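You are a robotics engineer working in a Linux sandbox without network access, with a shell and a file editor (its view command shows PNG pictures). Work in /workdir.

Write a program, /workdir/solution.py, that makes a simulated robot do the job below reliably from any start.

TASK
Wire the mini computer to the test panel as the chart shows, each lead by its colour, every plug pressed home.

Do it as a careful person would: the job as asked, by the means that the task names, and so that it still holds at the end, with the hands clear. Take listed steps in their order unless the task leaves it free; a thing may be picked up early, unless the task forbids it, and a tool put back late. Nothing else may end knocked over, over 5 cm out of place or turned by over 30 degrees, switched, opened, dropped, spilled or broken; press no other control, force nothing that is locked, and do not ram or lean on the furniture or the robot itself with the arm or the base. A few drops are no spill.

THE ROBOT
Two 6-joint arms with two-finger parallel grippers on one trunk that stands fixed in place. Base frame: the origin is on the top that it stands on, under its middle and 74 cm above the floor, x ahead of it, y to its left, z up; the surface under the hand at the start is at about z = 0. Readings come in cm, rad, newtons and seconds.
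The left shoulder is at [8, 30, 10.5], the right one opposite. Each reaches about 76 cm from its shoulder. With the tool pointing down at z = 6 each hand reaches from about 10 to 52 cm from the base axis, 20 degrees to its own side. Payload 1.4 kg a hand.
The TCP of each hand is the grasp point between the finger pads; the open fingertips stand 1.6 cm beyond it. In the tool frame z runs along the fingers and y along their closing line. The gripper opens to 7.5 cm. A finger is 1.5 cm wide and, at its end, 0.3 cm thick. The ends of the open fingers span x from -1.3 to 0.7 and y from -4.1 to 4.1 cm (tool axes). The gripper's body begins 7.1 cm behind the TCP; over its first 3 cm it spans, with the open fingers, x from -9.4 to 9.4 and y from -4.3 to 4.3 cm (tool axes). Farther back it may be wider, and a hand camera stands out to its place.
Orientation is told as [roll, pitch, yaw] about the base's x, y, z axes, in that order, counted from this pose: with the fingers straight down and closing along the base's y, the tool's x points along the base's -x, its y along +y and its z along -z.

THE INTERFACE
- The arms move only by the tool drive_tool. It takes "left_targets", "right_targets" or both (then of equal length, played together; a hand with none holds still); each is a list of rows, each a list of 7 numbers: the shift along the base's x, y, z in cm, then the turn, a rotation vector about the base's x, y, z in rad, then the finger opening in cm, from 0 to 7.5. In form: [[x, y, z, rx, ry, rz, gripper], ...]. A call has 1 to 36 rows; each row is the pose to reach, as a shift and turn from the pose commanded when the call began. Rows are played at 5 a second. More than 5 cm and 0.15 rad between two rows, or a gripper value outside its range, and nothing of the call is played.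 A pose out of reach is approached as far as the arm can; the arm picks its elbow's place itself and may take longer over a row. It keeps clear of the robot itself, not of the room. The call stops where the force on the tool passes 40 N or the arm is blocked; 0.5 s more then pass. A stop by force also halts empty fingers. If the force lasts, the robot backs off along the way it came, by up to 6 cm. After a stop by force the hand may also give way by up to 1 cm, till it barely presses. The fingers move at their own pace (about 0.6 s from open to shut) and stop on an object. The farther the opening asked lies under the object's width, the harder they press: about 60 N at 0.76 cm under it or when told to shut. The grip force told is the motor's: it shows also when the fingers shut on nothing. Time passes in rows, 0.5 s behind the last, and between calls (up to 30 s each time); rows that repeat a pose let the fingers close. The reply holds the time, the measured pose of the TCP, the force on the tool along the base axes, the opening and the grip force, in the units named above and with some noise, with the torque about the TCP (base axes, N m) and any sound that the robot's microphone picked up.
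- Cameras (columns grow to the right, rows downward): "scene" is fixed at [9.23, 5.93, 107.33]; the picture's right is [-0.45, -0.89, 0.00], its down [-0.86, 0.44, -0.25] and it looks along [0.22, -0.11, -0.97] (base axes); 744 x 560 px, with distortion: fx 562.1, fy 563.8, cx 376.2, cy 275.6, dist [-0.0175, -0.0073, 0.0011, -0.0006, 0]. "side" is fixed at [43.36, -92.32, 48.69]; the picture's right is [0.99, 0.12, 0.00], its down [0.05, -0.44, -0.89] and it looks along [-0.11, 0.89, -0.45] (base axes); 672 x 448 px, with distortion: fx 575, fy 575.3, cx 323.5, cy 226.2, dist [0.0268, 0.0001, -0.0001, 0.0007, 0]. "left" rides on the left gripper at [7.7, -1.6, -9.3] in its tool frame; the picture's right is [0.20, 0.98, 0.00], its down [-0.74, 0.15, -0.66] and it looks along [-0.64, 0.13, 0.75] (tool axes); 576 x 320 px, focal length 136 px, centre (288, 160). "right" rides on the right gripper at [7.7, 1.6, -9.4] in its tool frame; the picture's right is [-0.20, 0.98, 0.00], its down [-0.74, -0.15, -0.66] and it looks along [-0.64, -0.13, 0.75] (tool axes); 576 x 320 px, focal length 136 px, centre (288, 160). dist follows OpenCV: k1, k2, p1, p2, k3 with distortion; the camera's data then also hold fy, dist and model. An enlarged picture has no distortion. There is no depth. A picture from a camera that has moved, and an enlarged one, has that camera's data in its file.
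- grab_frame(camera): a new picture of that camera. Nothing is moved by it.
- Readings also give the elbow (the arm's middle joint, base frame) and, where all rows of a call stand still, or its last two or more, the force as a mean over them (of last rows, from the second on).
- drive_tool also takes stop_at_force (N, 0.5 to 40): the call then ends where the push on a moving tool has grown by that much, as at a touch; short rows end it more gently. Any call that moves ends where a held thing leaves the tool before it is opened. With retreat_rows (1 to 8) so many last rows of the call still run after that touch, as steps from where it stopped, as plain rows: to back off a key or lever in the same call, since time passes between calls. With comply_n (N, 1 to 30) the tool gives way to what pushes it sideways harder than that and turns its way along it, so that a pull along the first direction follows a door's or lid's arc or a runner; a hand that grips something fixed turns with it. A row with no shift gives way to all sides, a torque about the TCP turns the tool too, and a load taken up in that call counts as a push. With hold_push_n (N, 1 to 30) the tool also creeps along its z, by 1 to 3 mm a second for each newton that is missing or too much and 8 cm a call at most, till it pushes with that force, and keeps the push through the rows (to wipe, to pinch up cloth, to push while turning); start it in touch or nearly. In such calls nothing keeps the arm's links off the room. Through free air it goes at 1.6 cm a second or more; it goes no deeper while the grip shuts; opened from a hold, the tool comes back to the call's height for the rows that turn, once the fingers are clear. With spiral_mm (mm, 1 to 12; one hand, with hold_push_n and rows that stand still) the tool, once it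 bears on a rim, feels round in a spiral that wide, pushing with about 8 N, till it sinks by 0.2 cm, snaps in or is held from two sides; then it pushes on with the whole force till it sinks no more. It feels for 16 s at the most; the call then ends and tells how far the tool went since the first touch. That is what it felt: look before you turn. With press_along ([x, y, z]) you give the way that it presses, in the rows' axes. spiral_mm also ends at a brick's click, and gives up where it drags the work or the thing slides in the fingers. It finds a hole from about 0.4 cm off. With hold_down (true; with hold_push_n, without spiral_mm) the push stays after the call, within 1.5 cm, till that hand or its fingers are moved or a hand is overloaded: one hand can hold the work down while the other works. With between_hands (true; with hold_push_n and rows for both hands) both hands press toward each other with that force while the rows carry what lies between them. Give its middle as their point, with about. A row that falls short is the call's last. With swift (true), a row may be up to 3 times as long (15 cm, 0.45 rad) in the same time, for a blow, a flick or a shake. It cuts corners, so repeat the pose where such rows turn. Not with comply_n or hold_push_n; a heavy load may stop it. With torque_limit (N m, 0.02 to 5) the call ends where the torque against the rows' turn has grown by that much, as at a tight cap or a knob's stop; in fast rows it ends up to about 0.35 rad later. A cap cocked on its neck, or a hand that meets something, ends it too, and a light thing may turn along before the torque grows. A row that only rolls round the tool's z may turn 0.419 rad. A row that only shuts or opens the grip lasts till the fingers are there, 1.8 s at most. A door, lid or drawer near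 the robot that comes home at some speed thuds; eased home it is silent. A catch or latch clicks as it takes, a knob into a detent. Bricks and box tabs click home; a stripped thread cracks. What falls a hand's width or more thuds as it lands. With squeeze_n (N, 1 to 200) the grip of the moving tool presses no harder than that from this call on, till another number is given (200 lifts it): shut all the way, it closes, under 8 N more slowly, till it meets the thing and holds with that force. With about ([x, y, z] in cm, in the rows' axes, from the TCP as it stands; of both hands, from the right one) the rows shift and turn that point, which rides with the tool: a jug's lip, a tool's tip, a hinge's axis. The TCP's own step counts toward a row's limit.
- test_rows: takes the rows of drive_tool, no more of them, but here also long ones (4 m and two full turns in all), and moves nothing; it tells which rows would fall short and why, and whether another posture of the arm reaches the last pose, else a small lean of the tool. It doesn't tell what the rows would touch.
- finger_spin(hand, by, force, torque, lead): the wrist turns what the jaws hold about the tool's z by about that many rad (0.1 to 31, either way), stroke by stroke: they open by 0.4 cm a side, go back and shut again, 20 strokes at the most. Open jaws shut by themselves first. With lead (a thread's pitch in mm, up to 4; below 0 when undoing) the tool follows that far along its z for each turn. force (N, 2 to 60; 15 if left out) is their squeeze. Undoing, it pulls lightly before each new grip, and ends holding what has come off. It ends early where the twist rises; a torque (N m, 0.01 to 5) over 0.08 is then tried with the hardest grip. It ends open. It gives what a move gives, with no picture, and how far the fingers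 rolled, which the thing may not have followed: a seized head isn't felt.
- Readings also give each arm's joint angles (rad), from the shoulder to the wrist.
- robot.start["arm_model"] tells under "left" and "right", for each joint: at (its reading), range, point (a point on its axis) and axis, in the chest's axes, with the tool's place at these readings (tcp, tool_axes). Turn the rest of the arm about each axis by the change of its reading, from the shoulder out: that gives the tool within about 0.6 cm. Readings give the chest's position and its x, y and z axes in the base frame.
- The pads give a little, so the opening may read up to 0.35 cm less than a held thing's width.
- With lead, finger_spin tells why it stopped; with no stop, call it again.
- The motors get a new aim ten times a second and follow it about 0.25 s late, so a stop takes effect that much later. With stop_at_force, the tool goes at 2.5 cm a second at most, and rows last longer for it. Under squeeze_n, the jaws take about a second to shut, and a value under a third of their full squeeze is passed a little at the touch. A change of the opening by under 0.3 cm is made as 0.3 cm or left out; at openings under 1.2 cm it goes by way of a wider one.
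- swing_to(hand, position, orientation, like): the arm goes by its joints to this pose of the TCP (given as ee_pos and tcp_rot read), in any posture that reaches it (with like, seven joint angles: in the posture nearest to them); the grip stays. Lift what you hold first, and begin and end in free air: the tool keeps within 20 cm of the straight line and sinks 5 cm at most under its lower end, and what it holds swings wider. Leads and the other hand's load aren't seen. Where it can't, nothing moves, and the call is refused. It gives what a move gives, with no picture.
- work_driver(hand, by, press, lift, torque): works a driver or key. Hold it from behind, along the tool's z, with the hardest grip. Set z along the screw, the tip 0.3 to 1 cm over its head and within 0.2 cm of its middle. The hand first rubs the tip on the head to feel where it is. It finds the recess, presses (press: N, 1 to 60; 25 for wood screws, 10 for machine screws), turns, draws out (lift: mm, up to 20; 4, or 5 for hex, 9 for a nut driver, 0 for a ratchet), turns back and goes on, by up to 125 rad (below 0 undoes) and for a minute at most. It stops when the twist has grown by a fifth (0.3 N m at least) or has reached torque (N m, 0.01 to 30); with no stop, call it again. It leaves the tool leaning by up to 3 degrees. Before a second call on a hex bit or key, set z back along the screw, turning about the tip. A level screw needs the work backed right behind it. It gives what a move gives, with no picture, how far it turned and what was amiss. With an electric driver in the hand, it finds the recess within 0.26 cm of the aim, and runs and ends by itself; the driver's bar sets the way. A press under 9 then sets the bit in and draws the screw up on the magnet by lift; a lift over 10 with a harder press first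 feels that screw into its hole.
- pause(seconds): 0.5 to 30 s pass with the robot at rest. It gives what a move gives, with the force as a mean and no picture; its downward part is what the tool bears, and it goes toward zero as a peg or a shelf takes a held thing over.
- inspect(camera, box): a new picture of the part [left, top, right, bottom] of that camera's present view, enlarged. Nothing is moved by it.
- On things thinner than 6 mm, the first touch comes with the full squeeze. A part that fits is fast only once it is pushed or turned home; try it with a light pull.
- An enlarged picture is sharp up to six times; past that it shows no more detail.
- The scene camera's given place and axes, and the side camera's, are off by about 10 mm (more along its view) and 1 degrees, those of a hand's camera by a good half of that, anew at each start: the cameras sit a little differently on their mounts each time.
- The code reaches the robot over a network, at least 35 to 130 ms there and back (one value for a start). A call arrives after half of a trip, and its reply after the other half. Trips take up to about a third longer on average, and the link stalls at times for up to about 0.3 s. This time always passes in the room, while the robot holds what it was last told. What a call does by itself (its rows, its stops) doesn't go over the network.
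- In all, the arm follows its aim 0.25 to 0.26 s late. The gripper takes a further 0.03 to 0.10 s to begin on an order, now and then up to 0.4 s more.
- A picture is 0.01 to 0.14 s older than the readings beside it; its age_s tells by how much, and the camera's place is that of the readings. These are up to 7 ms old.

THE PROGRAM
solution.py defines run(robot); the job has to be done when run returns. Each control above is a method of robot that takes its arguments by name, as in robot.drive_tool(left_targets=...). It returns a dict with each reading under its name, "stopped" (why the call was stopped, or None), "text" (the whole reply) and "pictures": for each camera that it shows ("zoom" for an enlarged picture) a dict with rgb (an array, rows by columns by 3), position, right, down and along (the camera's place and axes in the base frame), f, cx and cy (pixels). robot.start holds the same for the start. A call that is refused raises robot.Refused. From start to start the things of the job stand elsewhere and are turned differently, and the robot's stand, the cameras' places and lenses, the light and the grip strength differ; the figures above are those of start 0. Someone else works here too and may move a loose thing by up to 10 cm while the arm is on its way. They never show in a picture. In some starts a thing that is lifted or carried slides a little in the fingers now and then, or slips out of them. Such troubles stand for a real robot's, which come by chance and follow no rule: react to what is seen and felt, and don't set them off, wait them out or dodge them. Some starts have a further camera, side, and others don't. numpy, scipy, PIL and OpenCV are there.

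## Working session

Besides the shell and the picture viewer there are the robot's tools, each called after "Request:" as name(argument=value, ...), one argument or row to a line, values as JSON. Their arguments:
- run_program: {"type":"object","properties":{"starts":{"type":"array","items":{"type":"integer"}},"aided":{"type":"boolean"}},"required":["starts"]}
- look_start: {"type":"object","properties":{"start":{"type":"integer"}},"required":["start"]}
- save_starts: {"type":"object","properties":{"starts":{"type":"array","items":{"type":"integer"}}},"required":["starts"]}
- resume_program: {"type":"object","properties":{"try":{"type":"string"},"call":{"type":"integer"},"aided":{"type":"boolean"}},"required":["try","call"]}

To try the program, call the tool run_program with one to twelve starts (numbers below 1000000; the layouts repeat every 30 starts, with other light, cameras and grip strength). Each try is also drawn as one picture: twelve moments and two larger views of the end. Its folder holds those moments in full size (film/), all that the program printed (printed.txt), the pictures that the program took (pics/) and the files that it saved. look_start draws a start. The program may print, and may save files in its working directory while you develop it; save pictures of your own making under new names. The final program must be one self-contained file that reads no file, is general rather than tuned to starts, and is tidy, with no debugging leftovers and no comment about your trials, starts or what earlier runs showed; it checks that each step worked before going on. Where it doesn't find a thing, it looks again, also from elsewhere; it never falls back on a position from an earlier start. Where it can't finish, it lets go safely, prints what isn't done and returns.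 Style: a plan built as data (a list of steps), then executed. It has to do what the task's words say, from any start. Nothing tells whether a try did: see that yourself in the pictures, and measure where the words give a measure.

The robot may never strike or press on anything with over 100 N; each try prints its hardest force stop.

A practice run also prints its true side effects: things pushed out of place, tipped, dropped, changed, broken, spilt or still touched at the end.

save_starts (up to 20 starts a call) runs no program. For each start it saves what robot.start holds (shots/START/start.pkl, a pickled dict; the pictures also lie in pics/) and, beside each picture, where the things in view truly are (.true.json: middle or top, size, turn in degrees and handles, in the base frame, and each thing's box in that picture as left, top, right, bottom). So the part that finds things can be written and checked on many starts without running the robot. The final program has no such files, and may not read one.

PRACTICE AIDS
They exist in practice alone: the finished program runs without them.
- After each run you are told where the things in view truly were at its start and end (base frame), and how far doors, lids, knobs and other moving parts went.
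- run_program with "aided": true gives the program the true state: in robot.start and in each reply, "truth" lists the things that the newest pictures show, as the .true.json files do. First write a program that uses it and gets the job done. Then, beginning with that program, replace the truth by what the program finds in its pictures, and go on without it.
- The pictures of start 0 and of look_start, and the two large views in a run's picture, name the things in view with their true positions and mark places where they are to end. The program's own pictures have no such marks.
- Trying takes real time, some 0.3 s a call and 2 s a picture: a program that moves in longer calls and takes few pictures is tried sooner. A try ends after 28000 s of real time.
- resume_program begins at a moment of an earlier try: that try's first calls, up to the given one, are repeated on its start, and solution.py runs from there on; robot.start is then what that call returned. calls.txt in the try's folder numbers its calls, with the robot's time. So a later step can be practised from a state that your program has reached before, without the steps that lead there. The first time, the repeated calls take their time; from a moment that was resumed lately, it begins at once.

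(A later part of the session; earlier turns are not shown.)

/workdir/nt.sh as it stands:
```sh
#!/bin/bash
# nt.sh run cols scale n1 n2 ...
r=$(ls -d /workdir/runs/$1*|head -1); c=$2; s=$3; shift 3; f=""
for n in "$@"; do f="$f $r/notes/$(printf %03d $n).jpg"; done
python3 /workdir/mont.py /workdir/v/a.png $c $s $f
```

```bash
cd /workdir; grep -E "^(face|check)|note .*face" runs/030_start56/out.txt | head -4 | cut -c1-150;  grep -B12 -m1 "^check black" runs/030_start56/out.txt | sed 's/  */ /g'| cut -c1-150; grep -E "^face" runs/030_start56/out.txt | cut -c1-100; ./nt.sh 030_start56 2 1.1 0 53 54 57; sed -n '/def search/,$p' src/d_face.py
```

```text
  note 0 face 21/21 keep 2
face 21 [35.83 13.81  5.1  -0.06 -0.04  0.01] [35.32 14.45  4.55  0.    0.    0.  ]
  note 1 face 34/34 keep 5
face 34 [ 35.07 -30.1    3.87  -0.     0.04   0.01] [ 35.52 -30.11   4.55   0.     0.     0.  ]
STOP stopped in row 13 (left hand): the arm was blocked; the commanded pose is now the measured one
 play left 1 t 344.6 at [32.08 18.47 6.18] err [ 0.29 -0.01 0.01 0.1 -0.52 0.13] F [0.4, 0.4, -2.3] gap 1.89 wall 650/28
tip [ 0.84 0.05 -0.01 0.03 -1.17 0.28]
DONE green snap
 play left 4 t 346.2 at [32.08 18.46 6.19] err [ 0.29 -0.02 0.02 0.1 -0.64 0.13] F [-1.3, -0.6, -1.3] gap 3.19 wall 652/28
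 play left 3 t 347.3 at [30.65 18.44 12.19] err [ 0.86 -0.04 0.02 -0.16 -1.45 0.07] F [0.3, 0.8, -1.3] gap 3.19 wall 653/28
STEP left look at the loose plugs 347.3 wall 653/28
STEP left check the plugs 347.3 wall 653/28
 play left 4 t 348.7 at [33.65 16.15 18.22] err [ 0.65 0.15 0.22 -0.71 -1.88 -0.07] F [-2.0, 2.9, -2.7] gap 7.47 wall 654/28
 note 52 face 16/17 keep 53
face 16 [36.53 13.88 6.28 -0.04 0.01 0. ] [36.64 14.36 4.55 0. 0. 0. ]
 note 53 plug black 0.00 keep 53
check black 0.0 0.0 0.0
face 21 [35.83 13.81  5.1  -0.06 -0.04  0.01] [35.32 14.45  4.55  0.    0.    0.  ]
face 34 [ 35.07 -30.1    3.87  -0.     0.04   0.01] [ 35.52 -30.11   4.55   0.     0.     0.  ]
face 16 [36.53 13.88  6.28 -0.04  0.01  0.  ] [36.64 14.36  4.55  0.    0.    0.  ]
face 16 [36.52 13.82  6.35 -0.04  0.01 -0.  ] [36.67 14.35  4.55  0.    0.    0.  ]
face 21 [35.7  13.72  5.06 -0.05 -0.04 -0.01] [35.2  14.38  4.55  0.    0.    0.  ]
face 16 [36.44 13.97  6.33 -0.04  0.01  0.01] [36.57 14.43  4.55  0.    0.    0.  ]
face 34 [ 34.72 -30.22   3.72  -0.01   0.05   0.01] [ 35.36 -30.14   4.55   0.     0.    -0.02]
face 34 [ 34.95 -29.53   3.73   0.01   0.03   0.02] [ 35.67 -29.9    4.55   0.     0.    -0.02]
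face 21 [35.76 13.69  5.05 -0.05 -0.04  0.  ] [35.22 14.37  4.55  0.    0.    0.  ]
face 18 [35.67 13.74  5.02 -0.05 -0.04 -0.01] [35.21 14.38  4.55  0.    0.    0.  ]
face 18 [35.77 13.9   5.   -0.05 -0.04 -0.01] [35.3  14.54  4.55  0.    0.    0.  ]
face 17 [36.33 14.04  6.18 -0.04  0.01  0.01] [36.39 14.44  4.55  0.    0.    0.  ]
    def search(self, view, guess):
        """A rough pose in the camera, from the whole row of labels and sockets, and its score."""
        shrink, pad = 5, 110

        def band(image):
            return cv2.GaussianBlur(image, (0, 0), 1) - cv2.GaussianBlur(image, (0, 0), 4)

        pattern = cv2.GaussianBlur(self.ink * self.sign, (0, 0), 3)
        for name, (*_, width, height) in self.sockets.items():
            x, y = (self.corner[1] - self.places[name]) / CELL, self.corner[2] / CELL
            across, up, down = (width / 2 - .1) / CELL, (height / 2 - .1) / CELL, height / 4 / CELL
            pattern[int(y - up):int(y + down), int(x - across):int(x + across)] = -.15 if self.dark else -1
        pattern = band(cv2.GaussianBlur(pattern, (0, 0), 3)[::shrink, ::shrink])[9:-16, 14:-14]
        sight = unit(guess[:3, :3].T @ guess[:3, 3]) * [1, 0, 1]

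        def score(x):
            pose = guess @ twist(np.r_[sight * x[0], x[2], 0, x[1]])
            grey = np.log(self.flatten(view, pose, shrink, pad)[0].mean(2) + 40)
            scores = cv2.matchTemplate(np.clip(band(grey), -.3, .3), pattern, cv2.TM_CCOEFF_NORMED)
            _, value, _, (i, j) = cv2.minMaxLoc(scores)
            return value, pose @ frame(np.array([0, pad + 14 - i, pad + 9 - j]) * CELL * shrink)

        best = max((np.array([far, yaw, roll]) for far in np.arange(-7, 7.1, 1.) for yaw in (-.2, -.1, 0, .1, .2)
                    for roll in (-.06, 0, .06)), key=lambda x: score(x)[0])
        for size in (1, 1, .5, .5, .25):
            for step in np.diag([.5, .05, .03]) * size:
                best = max((best, best - step, best + step), key=lambda x: score(x)[0])
        return score(best)

    def read_letters(self, view, pose, reach):
        """The middles of the letters that are found, on the face and in the picture."""
        pad = int(reach / CELL) + 1
        image, hidden = self.flatten(view, pose, 1, pad)
        grey = cv2.GaussianBlur(image.mean(2), (0, 0), 1.5) * self.sign
        ink = cv2.GaussianBlur(self.ink, (0, 0), 2.3)
        points, seen = [], []
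        for x0, y0, x1, y1 in self.letters:
            if hidden[y0 + pad:y1 + pad, x0 + pad:x1 + pad].max() > .5:
                continue
            scores = cv2.matchTemplate(grey[y0:y1 + 2 * pad, x0:x1 + 2 * pad], ink[y0:y1, x0:x1], cv2.TM_CCOEFF_NORMED)
            _, value, _, (i, j) = cv2.minMaxLoc(scores)
            if value > .68 and min(i, j) > 0 and max(i, j) < 2 * pad:
                column, row = (x0 + x1) / 2, (y0 + y1) / 2
                points.append(self.point(column, row))
                seen.append(self.point(column + i - pad + peak(*scores[j, i - 1:i + 2]),
                                       row + j - pad + peak(*scores[j - 1:j + 2, i])))
        return np.reshape(points, (-1, 3)), view.project(apply(pose, np.reshape(seen, (-1, 3))))

    def read_edges(self, view, pose, reach):
        """Points on the sockets' frames and the case's lower edge: on the face, in the picture, and their normals."""
        bright, unred = (0, .5, .5), (-1, 0, 0)
        rim, foot = (bright, unred) if self.dark else (unred, bright)
        marks = [((.1, y, -self.bottom), (0, 0, -1), foot) for y in np.arange(2 - self.half_width, self.half_width - 1.9, .6)]
        for name, (*_, width, height) in self.sockets.items():
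            for along in (-.3, 0, .3):
                for side in (-1, 1):
                    marks.append(((0, self.places[name] + side * width / 2, along * height), (0, side, 0), rim))
                    if side > 0 or not self.dark:
                        marks.append(((0, self.places[name] + along * width, side * height / 2), (0, 0, side), rim))
        points, normals, tints = (np.array(column, float) for column in zip(*marks))
        along, steps, i = np.cross(normals, [1, 0, 0]), np.arange(-reach - .04, reach + .041, .01), np.arange(len(points))
        grid = view.project(apply(pose, points[:, None, None] + steps[:, None, None] * normals[:, None, None]
                                  + np.linspace(-.1, .1, 7)[:, None] * along[:, None, None]))
        colour = sample(view.rgb, grid.reshape(len(points), -1, 2)).reshape(len(points), -1, 7, 3).mean(2)
        profile = (colour * tints[:, None]).sum(2)
        slope = profile[:, :-4] - profile[:, 4:]
        j = slope[:, 2:-2].argmax(1) + 2
        found = (j > 2) & (j < slope.shape[1] - 3) & (slope[i, j] > 3) & view.clear(grid[:, len(steps) // 2, 3])
        edge = points + (steps[j + 2] + .01 * peak(slope[i, j - 1], slope[i, j], slope[i, j + 1]))[:, None] * normals
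        seen = view.project(apply(pose, edge))
        way = unit(view.project(apply(pose, edge + .1 * along)) - seen)
        return points[found], seen[found], (way[:, ::-1] * [1, -1])[found]

    def fit(self, view, guess):
        """The face's pose in the camera and the number of letters that agree with it."""
        pose, count = guess, 0
        for reach in (.35, .15, .1):
            letters, seen = self.read_letters(view, pose, reach)
            if len(letters) < 4:
                return guess, 0
            points, edges, normals = (column[:0 if reach > .2 else None] for column in self.read_edges(view, pose, .8 * reach))
            scale = view.focal / np.mean(apply(pose, letters)[:, 2])

            def residual(x):
                moved = guess @ twist(x)
                return np.r_[(view.project(apply(moved, letters)) - seen).ravel() / .012,
                             ((view.project(apply(moved, points)) - edges) * normals).sum(1) / .02] / scale

            x, misfit, _ = solve(residual, [1.5, 1.5, 1.5, .1, .03, .1])
            pose = guess @ twist(x)
            count = (np.abs(misfit[:seen.size]).reshape(-1, 2).max(1) < 3.5).sum()
        NOTE('face %d/%d' % (count, len(letters)), view, np.r_[seen, edges, view.project(apply(pose, [[0, y, 0] for y in self.places.values()]))])  #dev
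        return pose, count

    def refit(self, view, guess):
        """As fit, from a guess that may be out by a centimetre."""
        shrink, pad = 3, 25
        pattern = cv2.GaussianBlur(self.ink * self.sign, (0, 0), 3)[::shrink, ::shrink]
        pattern = pattern - cv2.GaussianBlur(pattern, (0, 0), 5)
        sight = unit(guess[:3, :3].T @ (guess[:3, 3] + guess[:3, 1] * inverse(guess)[1, 3]))
        best = (-np.inf, guess)
        for far in np.arange(-1.5, 1.6, .5):
            pose = guess @ frame(sight * far)
            image, hidden = self.flatten(view, pose, shrink, pad)
            grey = cv2.GaussianBlur(np.log(image.mean(2) + 40), (0, 0), .8)
            shown = cv2.dilate(hidden, np.ones((9, 9), np.uint8)) < .5
            grey = np.clip(grey - cv2.GaussianBlur(grey, (0, 0), 5), -.3, .3) * shown
            _, value, _, (i, j) = cv2.minMaxLoc(cv2.matchTemplate(grey, pattern[:-1, :-1], cv2.TM_CCORR))
            if value > best[0]:
                best = value, pose @ frame(np.array([0, pad - i, pad - j]) * CELL * shrink)
        return self.fit(view, best[1])


# For each socket: its label's height, offset to the right and downwards, and its frame's width and height.
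COMPUTER = Face(True, 16, 10.6, 2.16, 1.879, {
    'POWER': (.587, .004, -.003, 1.028, 1.), 'VIDEO': (.715, -.026, -.005, 1.887, .9),
    'USB A': (.723, .006, .001, 1.689, .9), 'USB B': (.71, -.002, -.001, 1.689, .9),
    'LAN': (.906, -.011, .009, 1.647, 1.26)})
PANEL = Face(False, -29, 12.6, 2.13, 1.92, {
    'SUPPLY': (.572, -.015, .015, .99, 1.), 'SCREEN': (.531, -.028, .005, 1.856, .905),
    'KEYS': (.838, .024, -.003, 1.66, .91), 'DISK': (.882, .002, -.008, 1.66, .91),
    'TEST NET': (.461, -.008, -.003, 1.61, 1.26), 'SHOP NET': (.433, -.012, -.005, 1.61, 1.26)})
```

View /workdir/v/a.png

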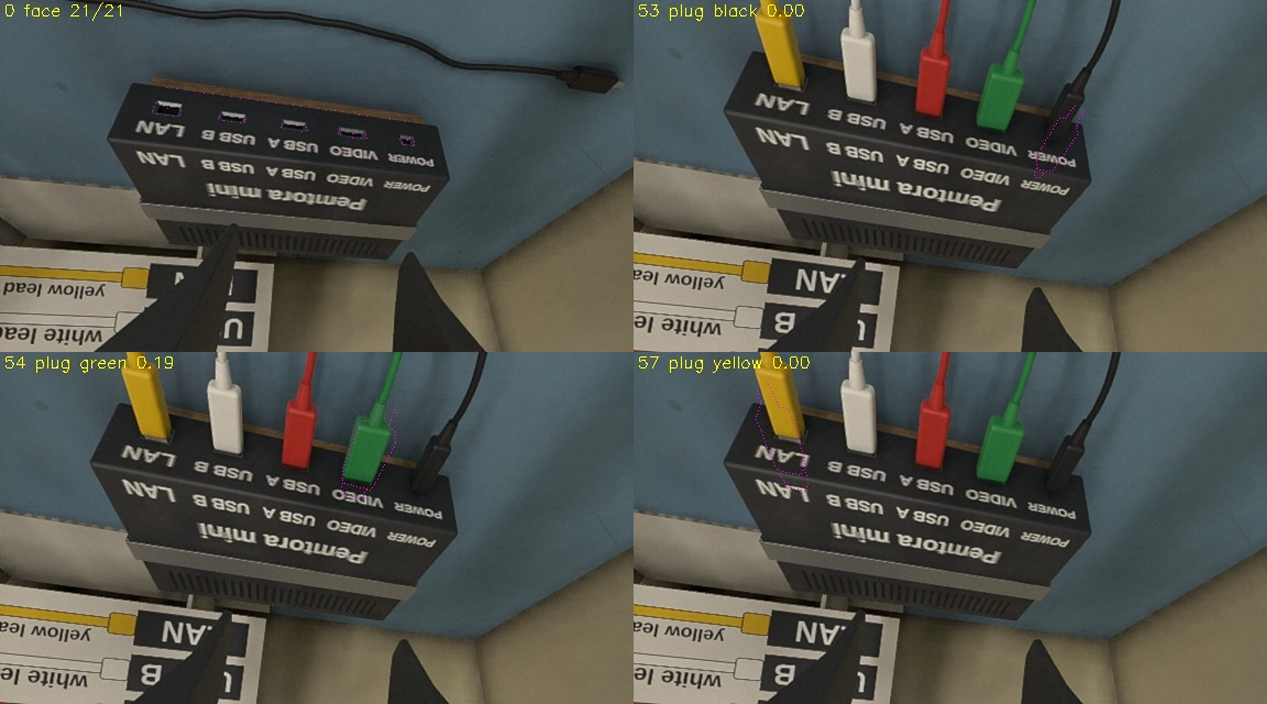

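```bash
cd /workdir && cp stub.py solution.py && cat stub.py && cat build.py && wc -l src/*.py && cat src/a_geometry.py src/b_view.py
```

```text
import sys; sys.path.insert(0,'/workdir')
from core import run
import glob,sys,re
src=''.join(open(f).read() for f in sorted(glob.glob('/workdir/src/*.py')))
open('/workdir/core.py','w').write(src.replace('import cv2\n','import cv2\nfrom devlog import LOG, CLOCK, NOTE, KEEP, TRUTH, begin  #dev\n',1))
final=''.join(l for l in src.splitlines(True) if not l.rstrip().endswith('#dev'))
final=re.sub(r'\n\n\n(?=    )','\n\n',final); final=re.sub(r'\n{4,}','\n\n\n',final)
open('/workdir/final.py','w').write(final)
   94 src/a_geometry.py
  184 src/b_view.py
  204 src/c_plug.py
  190 src/d_face.py
  185 src/e_arm.py
  539 src/f_hand.py
  125 src/g_job.py
 1521 total
"""Wires the mini computer to the test panel, guided by the two hand cameras.

Lengths are in cm and angles in rad; a pose is a 4 x 4 matrix. The arms' readings are too rough for a
socket, so a plug, its socket and the fingers are always measured against each other in one camera.
"""
import collections
import contextlib
import itertools

import cv2
import numpy as np
from scipy.spatial.transform import Rotation


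# ---------------------------------------------------------------- geometry

def turn(vector):
    return Rotation.from_rotvec(vector).as_matrix()


def frame(place=(0, 0, 0), axes=None):
    pose = np.eye(4)
    pose[:3, 3] = place
    if axes is not None:
        pose[:3, :3] = axes
    return pose


def inverse(pose):
    return frame(-pose[:3, :3].T @ pose[:3, 3], pose[:3, :3].T)


def apply(pose, points):
    return np.asarray(points) @ pose[:3, :3].T + pose[:3, 3]


def twist(six):
    return frame(six[:3], turn(six[3:6]))


def untwist(pose):
    return np.r_[pose[:3, 3], Rotation.from_matrix(pose[:3, :3]).as_rotvec()]


def difference(goal, pose):
    """Shift and turn, in the outer axes, that take pose to goal."""
    return np.r_[goal[:3, 3] - pose[:3, 3], Rotation.from_matrix(goal[:3, :3] @ pose[:3, :3].T).as_rotvec()]


def unit(vectors):
    return vectors / np.maximum(np.linalg.norm(vectors, axis=-1, keepdims=True), 1e-9)


def squared_up(columns):
    u, _, v = np.linalg.svd(np.array(columns, float).T)
    return u @ v


def level(place, yaw):
    return frame(place, turn([0, 0, yaw]))


def heading(pose):
    return np.arctan2(pose[1, 0], pose[0, 0])


def tool_axes(roll, pitch, yaw):
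    return Rotation.from_euler('xyz', [roll, pitch, yaw]).as_matrix() @ np.diag([-1., 1, -1])


def tool_angles(axes):
    return Rotation.from_matrix(axes @ np.diag([-1., 1, -1])).as_euler('xyz')


def camera_pose(picture):
    return frame(picture['position'], squared_up([picture['right'], picture['down'], picture['along']]))


def solve(residual, prior, rounds=6):
    """Robust least squares round zero; prior holds each unknown's expected size."""
    prior = np.asarray(prior, float)
    x = np.zeros(len(prior))
    for i in range(rounds):
        r = residual(x)
        slope = np.stack([(residual(x + step) - r) / 1e-4 for step in np.eye(len(x)) * 1e-4], 1)
        weight = 1 / (1 + (r / (6 if i < 2 else 2)) ** 2)
        normal = slope.T @ (slope * weight[:, None]) + np.diag(prior ** -2)
        x = x - np.linalg.solve(normal, slope.T @ (weight * r) + x / prior ** 2)
    return x, residual(x), np.linalg.inv(normal)


def peak(before, top, after):
    """Where a parabola through three neighbours has its top, from the middle one."""
    return np.clip(.5 * (before - after) / (before - 2 * top + after - 1e-9), -1, 1)


# ---------------------------------------------------------------- pictures and silhouettes

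class View:
    """A picture, its camera's pose and the pixels that the fingers hide."""

    def __init__(self, rgb, focal, centre, pose, mat=None):
        self.rgb = np.asarray(rgb, np.float32)
        self.focal, self.centre, self.pose, self.mat = focal, np.asarray(centre, float), pose, mat
        self.height, self.width = self.rgb.shape[:2]
        self.hidden = np.zeros((self.height, self.width), np.float32)
        self.matrix = np.array([[focal, 0, centre[0]], [0, focal, centre[1]], [0, 0, 1]])

    def project(self, points):
        return self.focal * points[..., :2] / np.maximum(points[..., 2:], .1) + self.centre

    def clear(self, pixels):
        within = ((pixels > 3) & (pixels < [self.width - 4, self.height - 4])).all(1)
        return within & (sample(self.hidden, pixels[None])[0] < .5)

    def read(self, image, points):
        """The values that an image like this view has at these points of the base frame."""
        pixels = self.project(apply(inverse(self.pose), points))
        return sample(image, pixels.reshape(-1, pixels.shape[-2], 2)).reshape(pixels.shape[:-1])

    def shades(self):
        """The logarithms of red, green and blue against the mat's, with the light's tint here taken out."""
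        red, green, blue = np.log((cv2.GaussianBlur(self.rgb, (0, 0), .8) + 3) / self.mat).astype(np.float32).transpose(2, 0, 1)
        tints = (red - blue)[::3, ::3][self.hidden[::3, ::3] < .5]
        tint = np.clip(np.percentile(np.r_[tints, 0], 30), -.1, .15) / 2
        return red - tint, green, blue + tint

    def bare(self):
        """Which pixels show the mat."""
        red, green, blue = self.shades()
        return np.float32((red - blue < .25) & (green - (red + blue) / 2 < .25) & (blue > -.8))

    def warp(self, homography, size):
        flags = cv2.INTER_LINEAR | cv2.WARP_INVERSE_MAP
        return (cv2.warpPerspective(self.rgb, homography, size, flags=flags, borderMode=cv2.BORDER_REPLICATE),
                cv2.warpPerspective(self.hidden, homography, size, flags=flags, borderValue=1))

    def overhead(self, low, high, z, cell):
        """The same sight as a camera at this place would have that looks straight down on x, y = low..high."""
        place = self.pose[:3, 3]
        axes = np.diag([1., -1, -1])
        size = np.ceil((np.array(high) - low) / cell).astype(int)
        top = View(np.zeros((size[1], size[0], 3)), (place[2] - z) / cell,
                   [(place[0] - low[0]) / cell, (high[1] - place[1]) / cell], frame(place, axes), self.mat)
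        homography = self.matrix @ self.pose[:3, :3].T @ axes @ np.linalg.inv(top.matrix)
        top.rgb, top.hidden = self.warp(homography, tuple(size))
        columns, rows = np.meshgrid(np.arange(size[0]), np.arange(size[1]))
        top.hidden[homography[2, 0] * columns + homography[2, 1] * rows + homography[2, 2] <= 0] = 1
        return top

    def hide(self, parts, margin):
        mask = np.zeros((self.height, self.width), np.uint8)
        for points in parts:
            cv2.fillConvexPoly(mask, np.round(hull(self, points)[1]).astype(np.int32), 1)
        self.hidden = np.maximum(self.hidden, cv2.dilate(mask, np.ones((2 * margin + 1,) * 2, np.uint8)))


def sample(image, pixels):
    pixels = np.asarray(pixels, np.float32)
    return cv2.remap(image, pixels[..., 0], pixels[..., 1], cv2.INTER_LINEAR, borderMode=cv2.BORDER_REPLICATE)


def hull(view, points):
    pixels = view.project(points)
    corners = cv2.convexHull(pixels.astype(np.float32), returnPoints=False, clockwise=False)[:, 0]
    return corners, pixels[corners]


def inside(polygon, pixels, margin):
    along = unit(np.roll(polygon, -1, 0) - polygon)
    offset = pixels[:, None] - polygon[None]
    return (offset[..., 0] * along[:, 1] - offset[..., 1] * along[:, 0]).max(1) < margin


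def outline(view, parts, pose, step, covers=None):
    """Visible points along the silhouette of convex parts: part, point on it, pixel, outward normal."""
    hulls = [hull(view, apply(pose, points)) for points in parts]
    found = []
    for i, (corners, polygon) in enumerate(hulls):
        edges = np.roll(polygon, -1, 0) - polygon
        lengths = np.linalg.norm(edges, axis=1)
        run = np.r_[0, np.cumsum(lengths)]
        stations = np.arange(min(step, run[-1]) / 2, min(run[-1], 6000), step)
        edge = np.searchsorted(run, stations, side='right') - 1
        share = (stations - run[edge]) / lengths[edge]
        pixels = polygon[edge] + edges[edge] * share[:, None]
        normals = unit(edges[edge]) @ np.array([[0, -1], [1, 0]])
        first, second = corners[edge], np.roll(corners, -1)[edge]
        depth = apply(pose, parts[i])[:, 2]
        share = (share * depth[first] / (share * depth[first] + (1 - share) * depth[second]))[:, None]
        points = parts[i][first] * (1 - share) + parts[i][second] * share
        seen = view.clear(pixels)
        for j, (_, other) in enumerate(hulls):
            if j != i and (covers is None or j in covers[i]):
                seen &= ~inside(other, pixels + normals * 2.1, .9)
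        found.append((np.full(seen.sum(), i), points[seen], pixels[seen], normals[seen]))
    return [np.concatenate(column) for column in zip(*found)]


def find_edges(view, like, pixels, normals, reach):
    """Moves each pixel along its normal to the edge where the likeness falls off; tells which found one."""
    if not len(pixels):
        return pixels, np.zeros(0, bool)
    steps = np.arange(-reach - 4, reach + 4.1, .5)
    beside = np.array([-1.5, 0, 1.5])[:, None] * (normals[:, ::-1] * [1, -1])[:, None, None]
    grid = (pixels[:, None, None] + steps[:, None, None] * normals[:, None, None] + beside).reshape(len(pixels), -1, 2)
    colour = sample(view.rgb, grid).reshape(len(pixels), -1, 3, 3).mean(2)
    colour /= 2 * np.sqrt(colour.mean((1, 2), keepdims=True) + 3)
    own = sample(like, grid).reshape(len(pixels), -1, 3).mean(2)
    slope = np.linalg.norm(colour[:, 10:-6] + colour[:, 9:-7] - colour[:, 6:-10] - colour[:, 7:-9], axis=2)
    fall = (own[:, :-16] + own[:, 2:-14] + own[:, 4:-12] - own[:, 16:] - own[:, 14:-2] - own[:, 12:-4]) / 3
    steps, i = steps[8:-8], np.arange(len(pixels))
    rough = (np.sqrt(slope) * np.clip(fall, 0, None) * np.exp(-.5 * (steps / reach) ** 2)).argmax(1)
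    j = (slope * (np.abs(np.arange(len(steps)) - rough[:, None]) <= 3)).argmax(1)
    found = (j > 0) & (j < len(steps) - 1) & (fall[i, j] > .2) & (slope[i, j] > .5)
    j = np.clip(j, 1, len(steps) - 2)
    offset = steps[j] + .5 * peak(slope[i, j - 1], slope[i, j], slope[i, j + 1])
    return pixels + normals * offset[:, None], found


def contrast(like, pixels, normals, span):
    if not len(pixels):
        return np.zeros(0)
    return (sample(like, (pixels - normals * span)[None]) - sample(like, (pixels + normals * span)[None]))[0]


# ---------------------------------------------------------------- the fingers

# Sections through a finger in tool axes: z, front x, back x, inner y, outer y.
FINGER = [(1.6, -.61, .6, -.01, .29), (-1.06, -2.94, .59, .07, .77), (-3.7, -5.29, .61, .26, 1.86),
          (-5.3, -8., .65, .25, 2.5)]
PALM = np.array([[x, y, z] for x in (-9.4, 1.) for y in (-6.5, 6.5) for z in (-5.2, -9.)])
HEEL = np.array([.6, 0, 1.6])


def finger_parts(gap):
    parts = []
    for side in (1, -1):
        sections = [np.array([[front, inner, z], [back, inner, z], [back, outer, z], [front, (inner + outer) / 2, z]])
                    for z, front, back, inner, outer in FINGER]
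        sections = [(points + [0, gap / 2, 0]) * [1, side, 1] for points in sections]
        parts += [np.r_[lower, upper] for lower, upper in zip(sections, sections[1:])]
    return parts


def mat_colour(view):
    pixels = cv2.GaussianBlur(view.rgb, (0, 0), .8)[::4, ::4].reshape(-1, 3) + 3
    blueness = (pixels[:, 2] - pixels[:, 0]) / pixels.sum(1)
    return np.median(pixels[blueness > np.percentile(blueness, 70)], 0)


def fit_fingers(shots, tool):
    """The tool's pose in its camera, from (view, finger gap) pairs over the mat, and the share of edges that agree."""
    likes = [np.clip(1.4 - 1.4 * cv2.GaussianBlur(view.rgb, (0, 0), .8)[..., 2] / view.mat[2], 0, 1)
             for view, _ in shots]

    def edges(pose, step):
        for (view, gap), like in zip(shots, likes):
            _, points, pixels, normals = outline(view, finger_parts(gap), pose, step)
            low = points[:, 2] > -3.6
            yield view, like, points[low], pixels[low], normals[low]

    rough = list(edges(tool, 12))
    offsets = [(x, y, z) for x in np.arange(-1.8, 1.9, .2) for y in np.arange(-1.8, 1.9, .2) for z in (-1.2, -.6, 0, .6, 1.2)]
    x = np.zeros(6)
    x[:3] = max(offsets, key=lambda offset: sum(
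        contrast(like, view.project(apply(tool, points) + offset), normals, view.focal / 80).mean()
        for view, like, points, _, normals in rough))
    for reach in (16, 10, 6, 4, 3, 2, 2):
        sights, total = [], 0
        for view, like, points, pixels, normals in edges(twist(x) @ tool, 6):
            seen, found = find_edges(view, like, pixels, normals, max(2, reach * view.focal / 800))
            sights.append((view, points[found], seen[found], normals[found]))
            total += len(found)
        x, misfit, _ = solve(lambda x: np.concatenate([
            ((view.project(apply(twist(x) @ tool, points)) - seen) * normals).sum(1)
            for view, points, seen, normals in sights]), [.6, .6, .6, .004, .004, .004])
    return twist(x) @ tool, (np.abs(misfit) < 1).sum() / max(total, 1)
```

```bash
cd /workdir && cat src/c_plug.py
```

```text
# ---------------------------------------------------------------- the plugs

BODY_LENGTH, BOOT_LENGTH, CORD = 3.1, 1.1, .54
MIDDLE = np.array([-BODY_LENGTH / 2, 0, 0])


def disc(x, radius):
    angles = np.arange(32) * np.pi / 16
    return np.c_[np.full(32, x), radius * np.cos(angles), radius * np.sin(angles)]


class Plug:
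    """A plug's shape. Its frame lies in the front of the body, x towards the tip and z up."""

    def __init__(self, colour, width, height, tip):
        self.colour, self.width, self.height, self.tip_length = colour, width, height, tip[0]
        self.glossy = colour == 'black'         # its sides mirror the mat, so its outline tells little of its distance
        self.underside = frame([-1.95, 0, -height / 2])     # the spot under it where it is pinched
        self.on_side = Plug(colour, height, width, (tip[0], tip[2], tip[1])) if width > height else None
        signs = np.array([[i, j, k] for i in (-1, 1) for j in (-1, 1) for k in (-1, 1)], float)
        corner = unit(np.array([c for c in np.ndindex(5, 5, 5) if max(c) == 4 and sum(c) % 2 == 0], float))
        rounded = np.array([BODY_LENGTH, width, height]) / 2 + min(.25, .18 * width) * (corner - 1)
        body = (rounded * signs[:, None]).reshape(-1, 3)
        metal = np.r_[disc(0, tip[1] / 2), disc(tip[0], tip[1] / 2)] if width == height else (signs + [1, 0, 0]) * tip / 2
        rear = -BODY_LENGTH - BOOT_LENGTH
        self.parts = [body - [BODY_LENGTH / 2, 0, 0], metal, np.r_[disc(-BODY_LENGTH, .42), disc(rear, CORD / 2)],
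                      np.r_[disc(rear, CORD / 2), disc(rear - 1.5, CORD / 2)]]

    def likeness(self, view):
        """How much each pixel looks like this lead."""
        red, green, blue = view.shades()
        grey = np.clip(np.minimum.reduce([(red - blue - .06) / .26, (1 - red + blue) / .25,
                                          (.25 - green + (red + blue) / 2) / .15]), 0, 1)
        if self.colour == 'white':
            pale = grey * np.clip((red + .75) / .3, 0, 1)
            wide = np.clip((cv2.blur(pale, (int(.45 * view.focal),) * 2) - .3) / .25, 0, 1)
            own = pale * np.maximum((red - .15 * wide) / .45, .75 * (1 - wide))
        else:
            own = {'black': np.minimum(grey, (-blue - .35) / .4),
                   'red': (red - green - .3) / .8,
                   'green': np.minimum((green - (red + blue) / 2 - .1) / .5, (green - red + .25) / .35),
                   'yellow': np.minimum(((red + green) / 2 - blue - .6) / .8, (1 - red + green) / .3)}[self.colour]
        return np.clip(own, 0, 1)

    def outline(self, view, pose, step):
        behind = inverse(pose)[0, 3] < 0
        columns = outline(view, self.parts, pose, step, [[2, 3] if behind else [1, 2], [0], [0, 3], []])
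        return [column[columns[0] < 3] for column in columns]

    def fit(self, view, guess, prior, reaches):
        """The plug's pose in the camera, from its edges, and the share of the body's outline that agrees."""
        red, _, blue = view.shades()
        own, off_mat = self.likeness(view), np.clip((red - blue) / .35, 0, 1)
        if self.glossy:
            own = (own + np.clip((-blue - .3) / .7, 0, 1)) / 2
        middle = frame(MIDDLE)
        pose, share = guess, 0.
        for reach in reaches:
            part, points, pixels, normals = self.outline(view, pose, 3)
            seen, found = pixels.copy(), np.zeros(len(pixels), bool)
            for like, chosen in ((own, part != 1), (off_mat, part == 1)):
                seen[chosen], found[chosen] = find_edges(view, like, pixels[chosen], normals[chosen], reach)
            if found.sum() < 10:
                return guess, 0.

            def moved(x):
                return guess @ middle @ twist(x) @ inverse(middle)

            x, misfit, _ = solve(lambda x: ((view.project(apply(moved(x), points[found])) - seen[found])
                                            * normals[found]).sum(1) / .7, prior)
            pose = moved(x)
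            share = ((np.abs(misfit) < 1.2) & (part[found] != 1)).sum() / max((part != 1).sum(), 1)
        return pose, share

    def note(self, view, pose, share):  #dev
        NOTE('plug %s %.2f' % (self.colour, share), view, self.outline(view, pose, 3)[2])  #dev

    def match(self, top, own, place, yaws, heights, reach=2.2):
        """The best match in an overhead view, of a plug lying near this place: score and pose."""
        cell = (top.pose[2, 3] - self.height / 2) / top.focal
        half = int(6.5 / cell)
        spot = np.round(top.project(apply(inverse(top.pose), [*place, self.height / 2]))).astype(int)
        blank = View(np.zeros((2 * half + 1, 2 * half + 1, 3)), top.focal, top.centre - spot + half, top.pose)
        slack = int(reach / cell)
        size = (2 * (half + slack) + 1,) * 2
        signed = np.pad((2 * own - 1) * (top.hidden < .5), 1).astype(np.float32)
        window = cv2.getRectSubPix(signed, size, tuple(spot + 1.))
        best = (-1., None)
        for z in heights:
            scale = (top.pose[2, 3] - z) / (top.pose[2, 3] - self.height / 2)
            centre = top.pose[:3, 3] + scale * (np.array([*place, self.height / 2]) - top.pose[:3, 3])
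            for yaw in yaws:
                pose = level(centre, yaw) @ frame(-MIDDLE)
                masks = np.zeros((4, *blank.hidden.shape), np.uint8)
                for mask, points in zip(masks, self.parts):
                    corners = hull(blank, apply(inverse(top.pose) @ pose, points))[1]
                    corners -= .5 * unit(corners - corners.mean(0))
                    cv2.fillConvexPoly(mask, np.round(corners * 8).astype(np.int32), 1, shift=3)
                solid = masks[0] | masks[2]
                away = cv2.distanceTransform(1 - solid, cv2.DIST_L2, 3) * cell
                free = cv2.distanceTransform(1 - (masks[1] | masks[3]), cv2.DIST_L2, 3) * cell
                rim = (away > 0) & (away < .5) & (free > .15)
                tail = masks[3] > solid
                kernel = .45 * solid / solid.sum() + .05 * tail / max(tail.sum(), 1) - .5 * rim / rim.sum()
                _, score, _, at = cv2.minMaxLoc(cv2.matchTemplate(window, kernel.astype(np.float32), cv2.TM_CCORR))
                if score > best[0]:
                    shift = (np.array(at) - slack) * [1, -1] * cell * scale
                    best = score, frame([*shift, 0]) @ pose
        return best

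    def either_way(self, examine):
        """How sure the better finding is, of the plug lying flat or on its side, and its pose as if it lay flat."""
        sure, pose = examine(self)
        if sure < .75 and self.on_side:
            other, turned = examine(self.on_side)
            if .9 * other > sure:
                return .9 * other, turned @ frame([0, 0, (self.height - self.width) / 2])
        return sure, pose

    def search(self, view, top):
        """Plugs of this colour in a view and its overhead picture: how sure each is, and its pose."""
        cell = (top.pose[2, 3] - self.height / 2) / top.focal
        own = self.likeness(top) * (top.hidden < .5)
        blobs = cv2.GaussianBlur(own, (0, 0), .45 / cell) - cv2.GaussianBlur(own, (0, 0), 1.6 / cell)
        mat, ring = np.maximum(top.bare(), .3 * top.hidden), disc(0, 3.2)[:, ::-1]

        def examine(shape):
            score, pose = shape.match(top, own, place, np.arange(24) * np.pi / 12, [shape.height / 2])
            if score < .45:
                return 0., pose
            score, pose = shape.match(top, own, place, heading(pose) + np.array([-.12, 0, .12]), [shape.height / 2])
            share = shape.fit(view, inverse(view.pose) @ pose, [1, 1, 1, .03, .03, .1], (4, 3, 2))[1]
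            return score * min(1, share / .85), pose

        for _ in range(8):
            _, strength, _, pixel = cv2.minMaxLoc(blobs)
            if strength < .2:
                return
            cv2.circle(blobs, pixel, int(3 / cell), 0, -1)
            place = top.pose[:2, 3] + (pixel - top.centre) * [cell, -cell]
            if top.read(mat, ring + [*place, 0]).mean() > .25:
                yield self.either_way(examine)

    def refind(self, view, spot, reach):
        """From a close view: how sure it is that the plug lies within reach of the spot, and its pose."""
        middle, yaws = apply(spot @ inverse(self.underside), MIDDLE), heading(spot) + np.arange(-3, 4) * .1
        place = (middle + (middle - view.pose[:3, 3]) * (middle[2] - self.height / 2) / (view.pose[2, 3] - middle[2]))[:2]
        top = view.overhead(place - 7 - reach, place + 7 + reach, self.height / 2, .08)
        free, flat = (self.height / 2 + np.arange(-.4, .9, .4), [1, .05, .05]), (middle[2:], [.005, .003, .003])
        for heights, loose in [flat] if self.glossy else [free, flat]:
            score, pose = self.match(top, self.likeness(top), place, yaws, heights, reach)
            pose, share = self.fit(view, inverse(view.pose) @ pose, [1, 1, *loose, .1], (8, 6, 4, 3, 2, 2))
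            if share > .76:         # a poorer fit is no guide to height and tilt
                break
        self.note(view, pose, share)  #dev
        return score * min(1, share / .7), view.pose @ pose

    def trace(self, top, pose):
        """Spots on the mat under this plug's cord, a centimetre apart from the boot on, each heading for the plug."""
        own = cv2.GaussianBlur(np.where(top.hidden < .5, self.likeness(top), np.float32(.1)), (0, 0), 1.5)
        spot = level([*apply(pose, [-BODY_LENGTH - BOOT_LENGTH, 0, 0])[:2], 0], heading(pose))
        ahead, bends, spots, lost = np.arange(.5, 2.1, .25)[:, None] * [-1, 0, 0], np.arange(-6, 7) * .08, [], 0
        while len(spots) < 32 and lost < 4:
            options = [spot @ level([0, 0, 0], bend) for bend in bends]
            scores = top.read(own, np.array([apply(option, ahead + [0, 0, CORD / 2]) for option in options])).mean(1)
            spot = options[np.argmax(scores - .2 * bends ** 2)] @ frame([-1, 0, 0])
            spots.append(spot)
            lost = lost + 1 if scores.max() < .15 else 0
        return spots[:len(spots) - lost]

    def lies_over(self, other, top, pose):
        """Whether this lead lies across the cord of the other plug, which has this pose in an overhead picture."""
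        steps = [[x, 0, CORD / 2] for x in np.arange(0, 1, .2)]
        points = np.reshape([apply(spot, steps) for spot in [pose] + other.trace(top, pose)[:16]], (-1, 3))
        return (top.read(self.likeness(top) - other.likeness(top) - top.hidden, points) > .5).any()

    def refind_cord(self, view, spot, reach):
        """From a close view: how sure it is that the cord runs past within reach of the spot, and the spot under it."""
        own = np.where(view.hidden < .5, self.likeness(view), np.float32(.3))
        strip = np.array([[x, y, CORD / 2] for y in (-.15, 0, .15, -.5, .5) for x in np.linspace(-1.3, 1.3, 9)])
        options = [spot @ level([0, y, 0], yaw) for y in np.arange(-reach, reach, .04) for yaw in np.arange(-6, 7) * .07]
        points = np.array([apply(option, strip) for option in options])
        values, on_mat = view.read(own, points), view.read(view.bare(), points[:, 27:]).mean(1)
        scores = (values[:, :27].mean(1) - .5 * values[:, 27:].mean(1)) * np.minimum(3 * on_mat, 1)
        best = options[scores.argmax()]
        NOTE('cord %.2f' % scores.max(), view, view.project(apply(inverse(view.pose) @ best, strip)))  #dev
        return scores.max(), best

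    def room(self, top):
        """For each pixel of an overhead picture, how far it is to anything on the mat but this lead."""
        square = np.ones((3, 3), np.uint8)
        own = cv2.dilate(cv2.erode(self.likeness(top), square), square, iterations=3)
        busy = cv2.morphologyEx(np.uint8((top.bare() < .5) & (own < .4) & (top.hidden < .5)), cv2.MORPH_OPEN, square)
        return cv2.distanceTransform(1 - busy, cv2.DIST_L2, 3) * np.float32(top.pose[2, 3] / top.focal)


PLUGS = {plug.colour: plug for plug in (
    Plug('black', 1.15, 1.15, (.92, .55, .55)),
    Plug('green', 1.95, 1.1, (.9, 1.4, .45)),
    Plug('red', 1.6, 1., (1.1, 1.2, .45)),
    Plug('white', 1.6, 1., (1.1, 1.2, .45)),
    Plug('yellow', 1.45, 1.2, (1.2, 1.16, .8)))}
```

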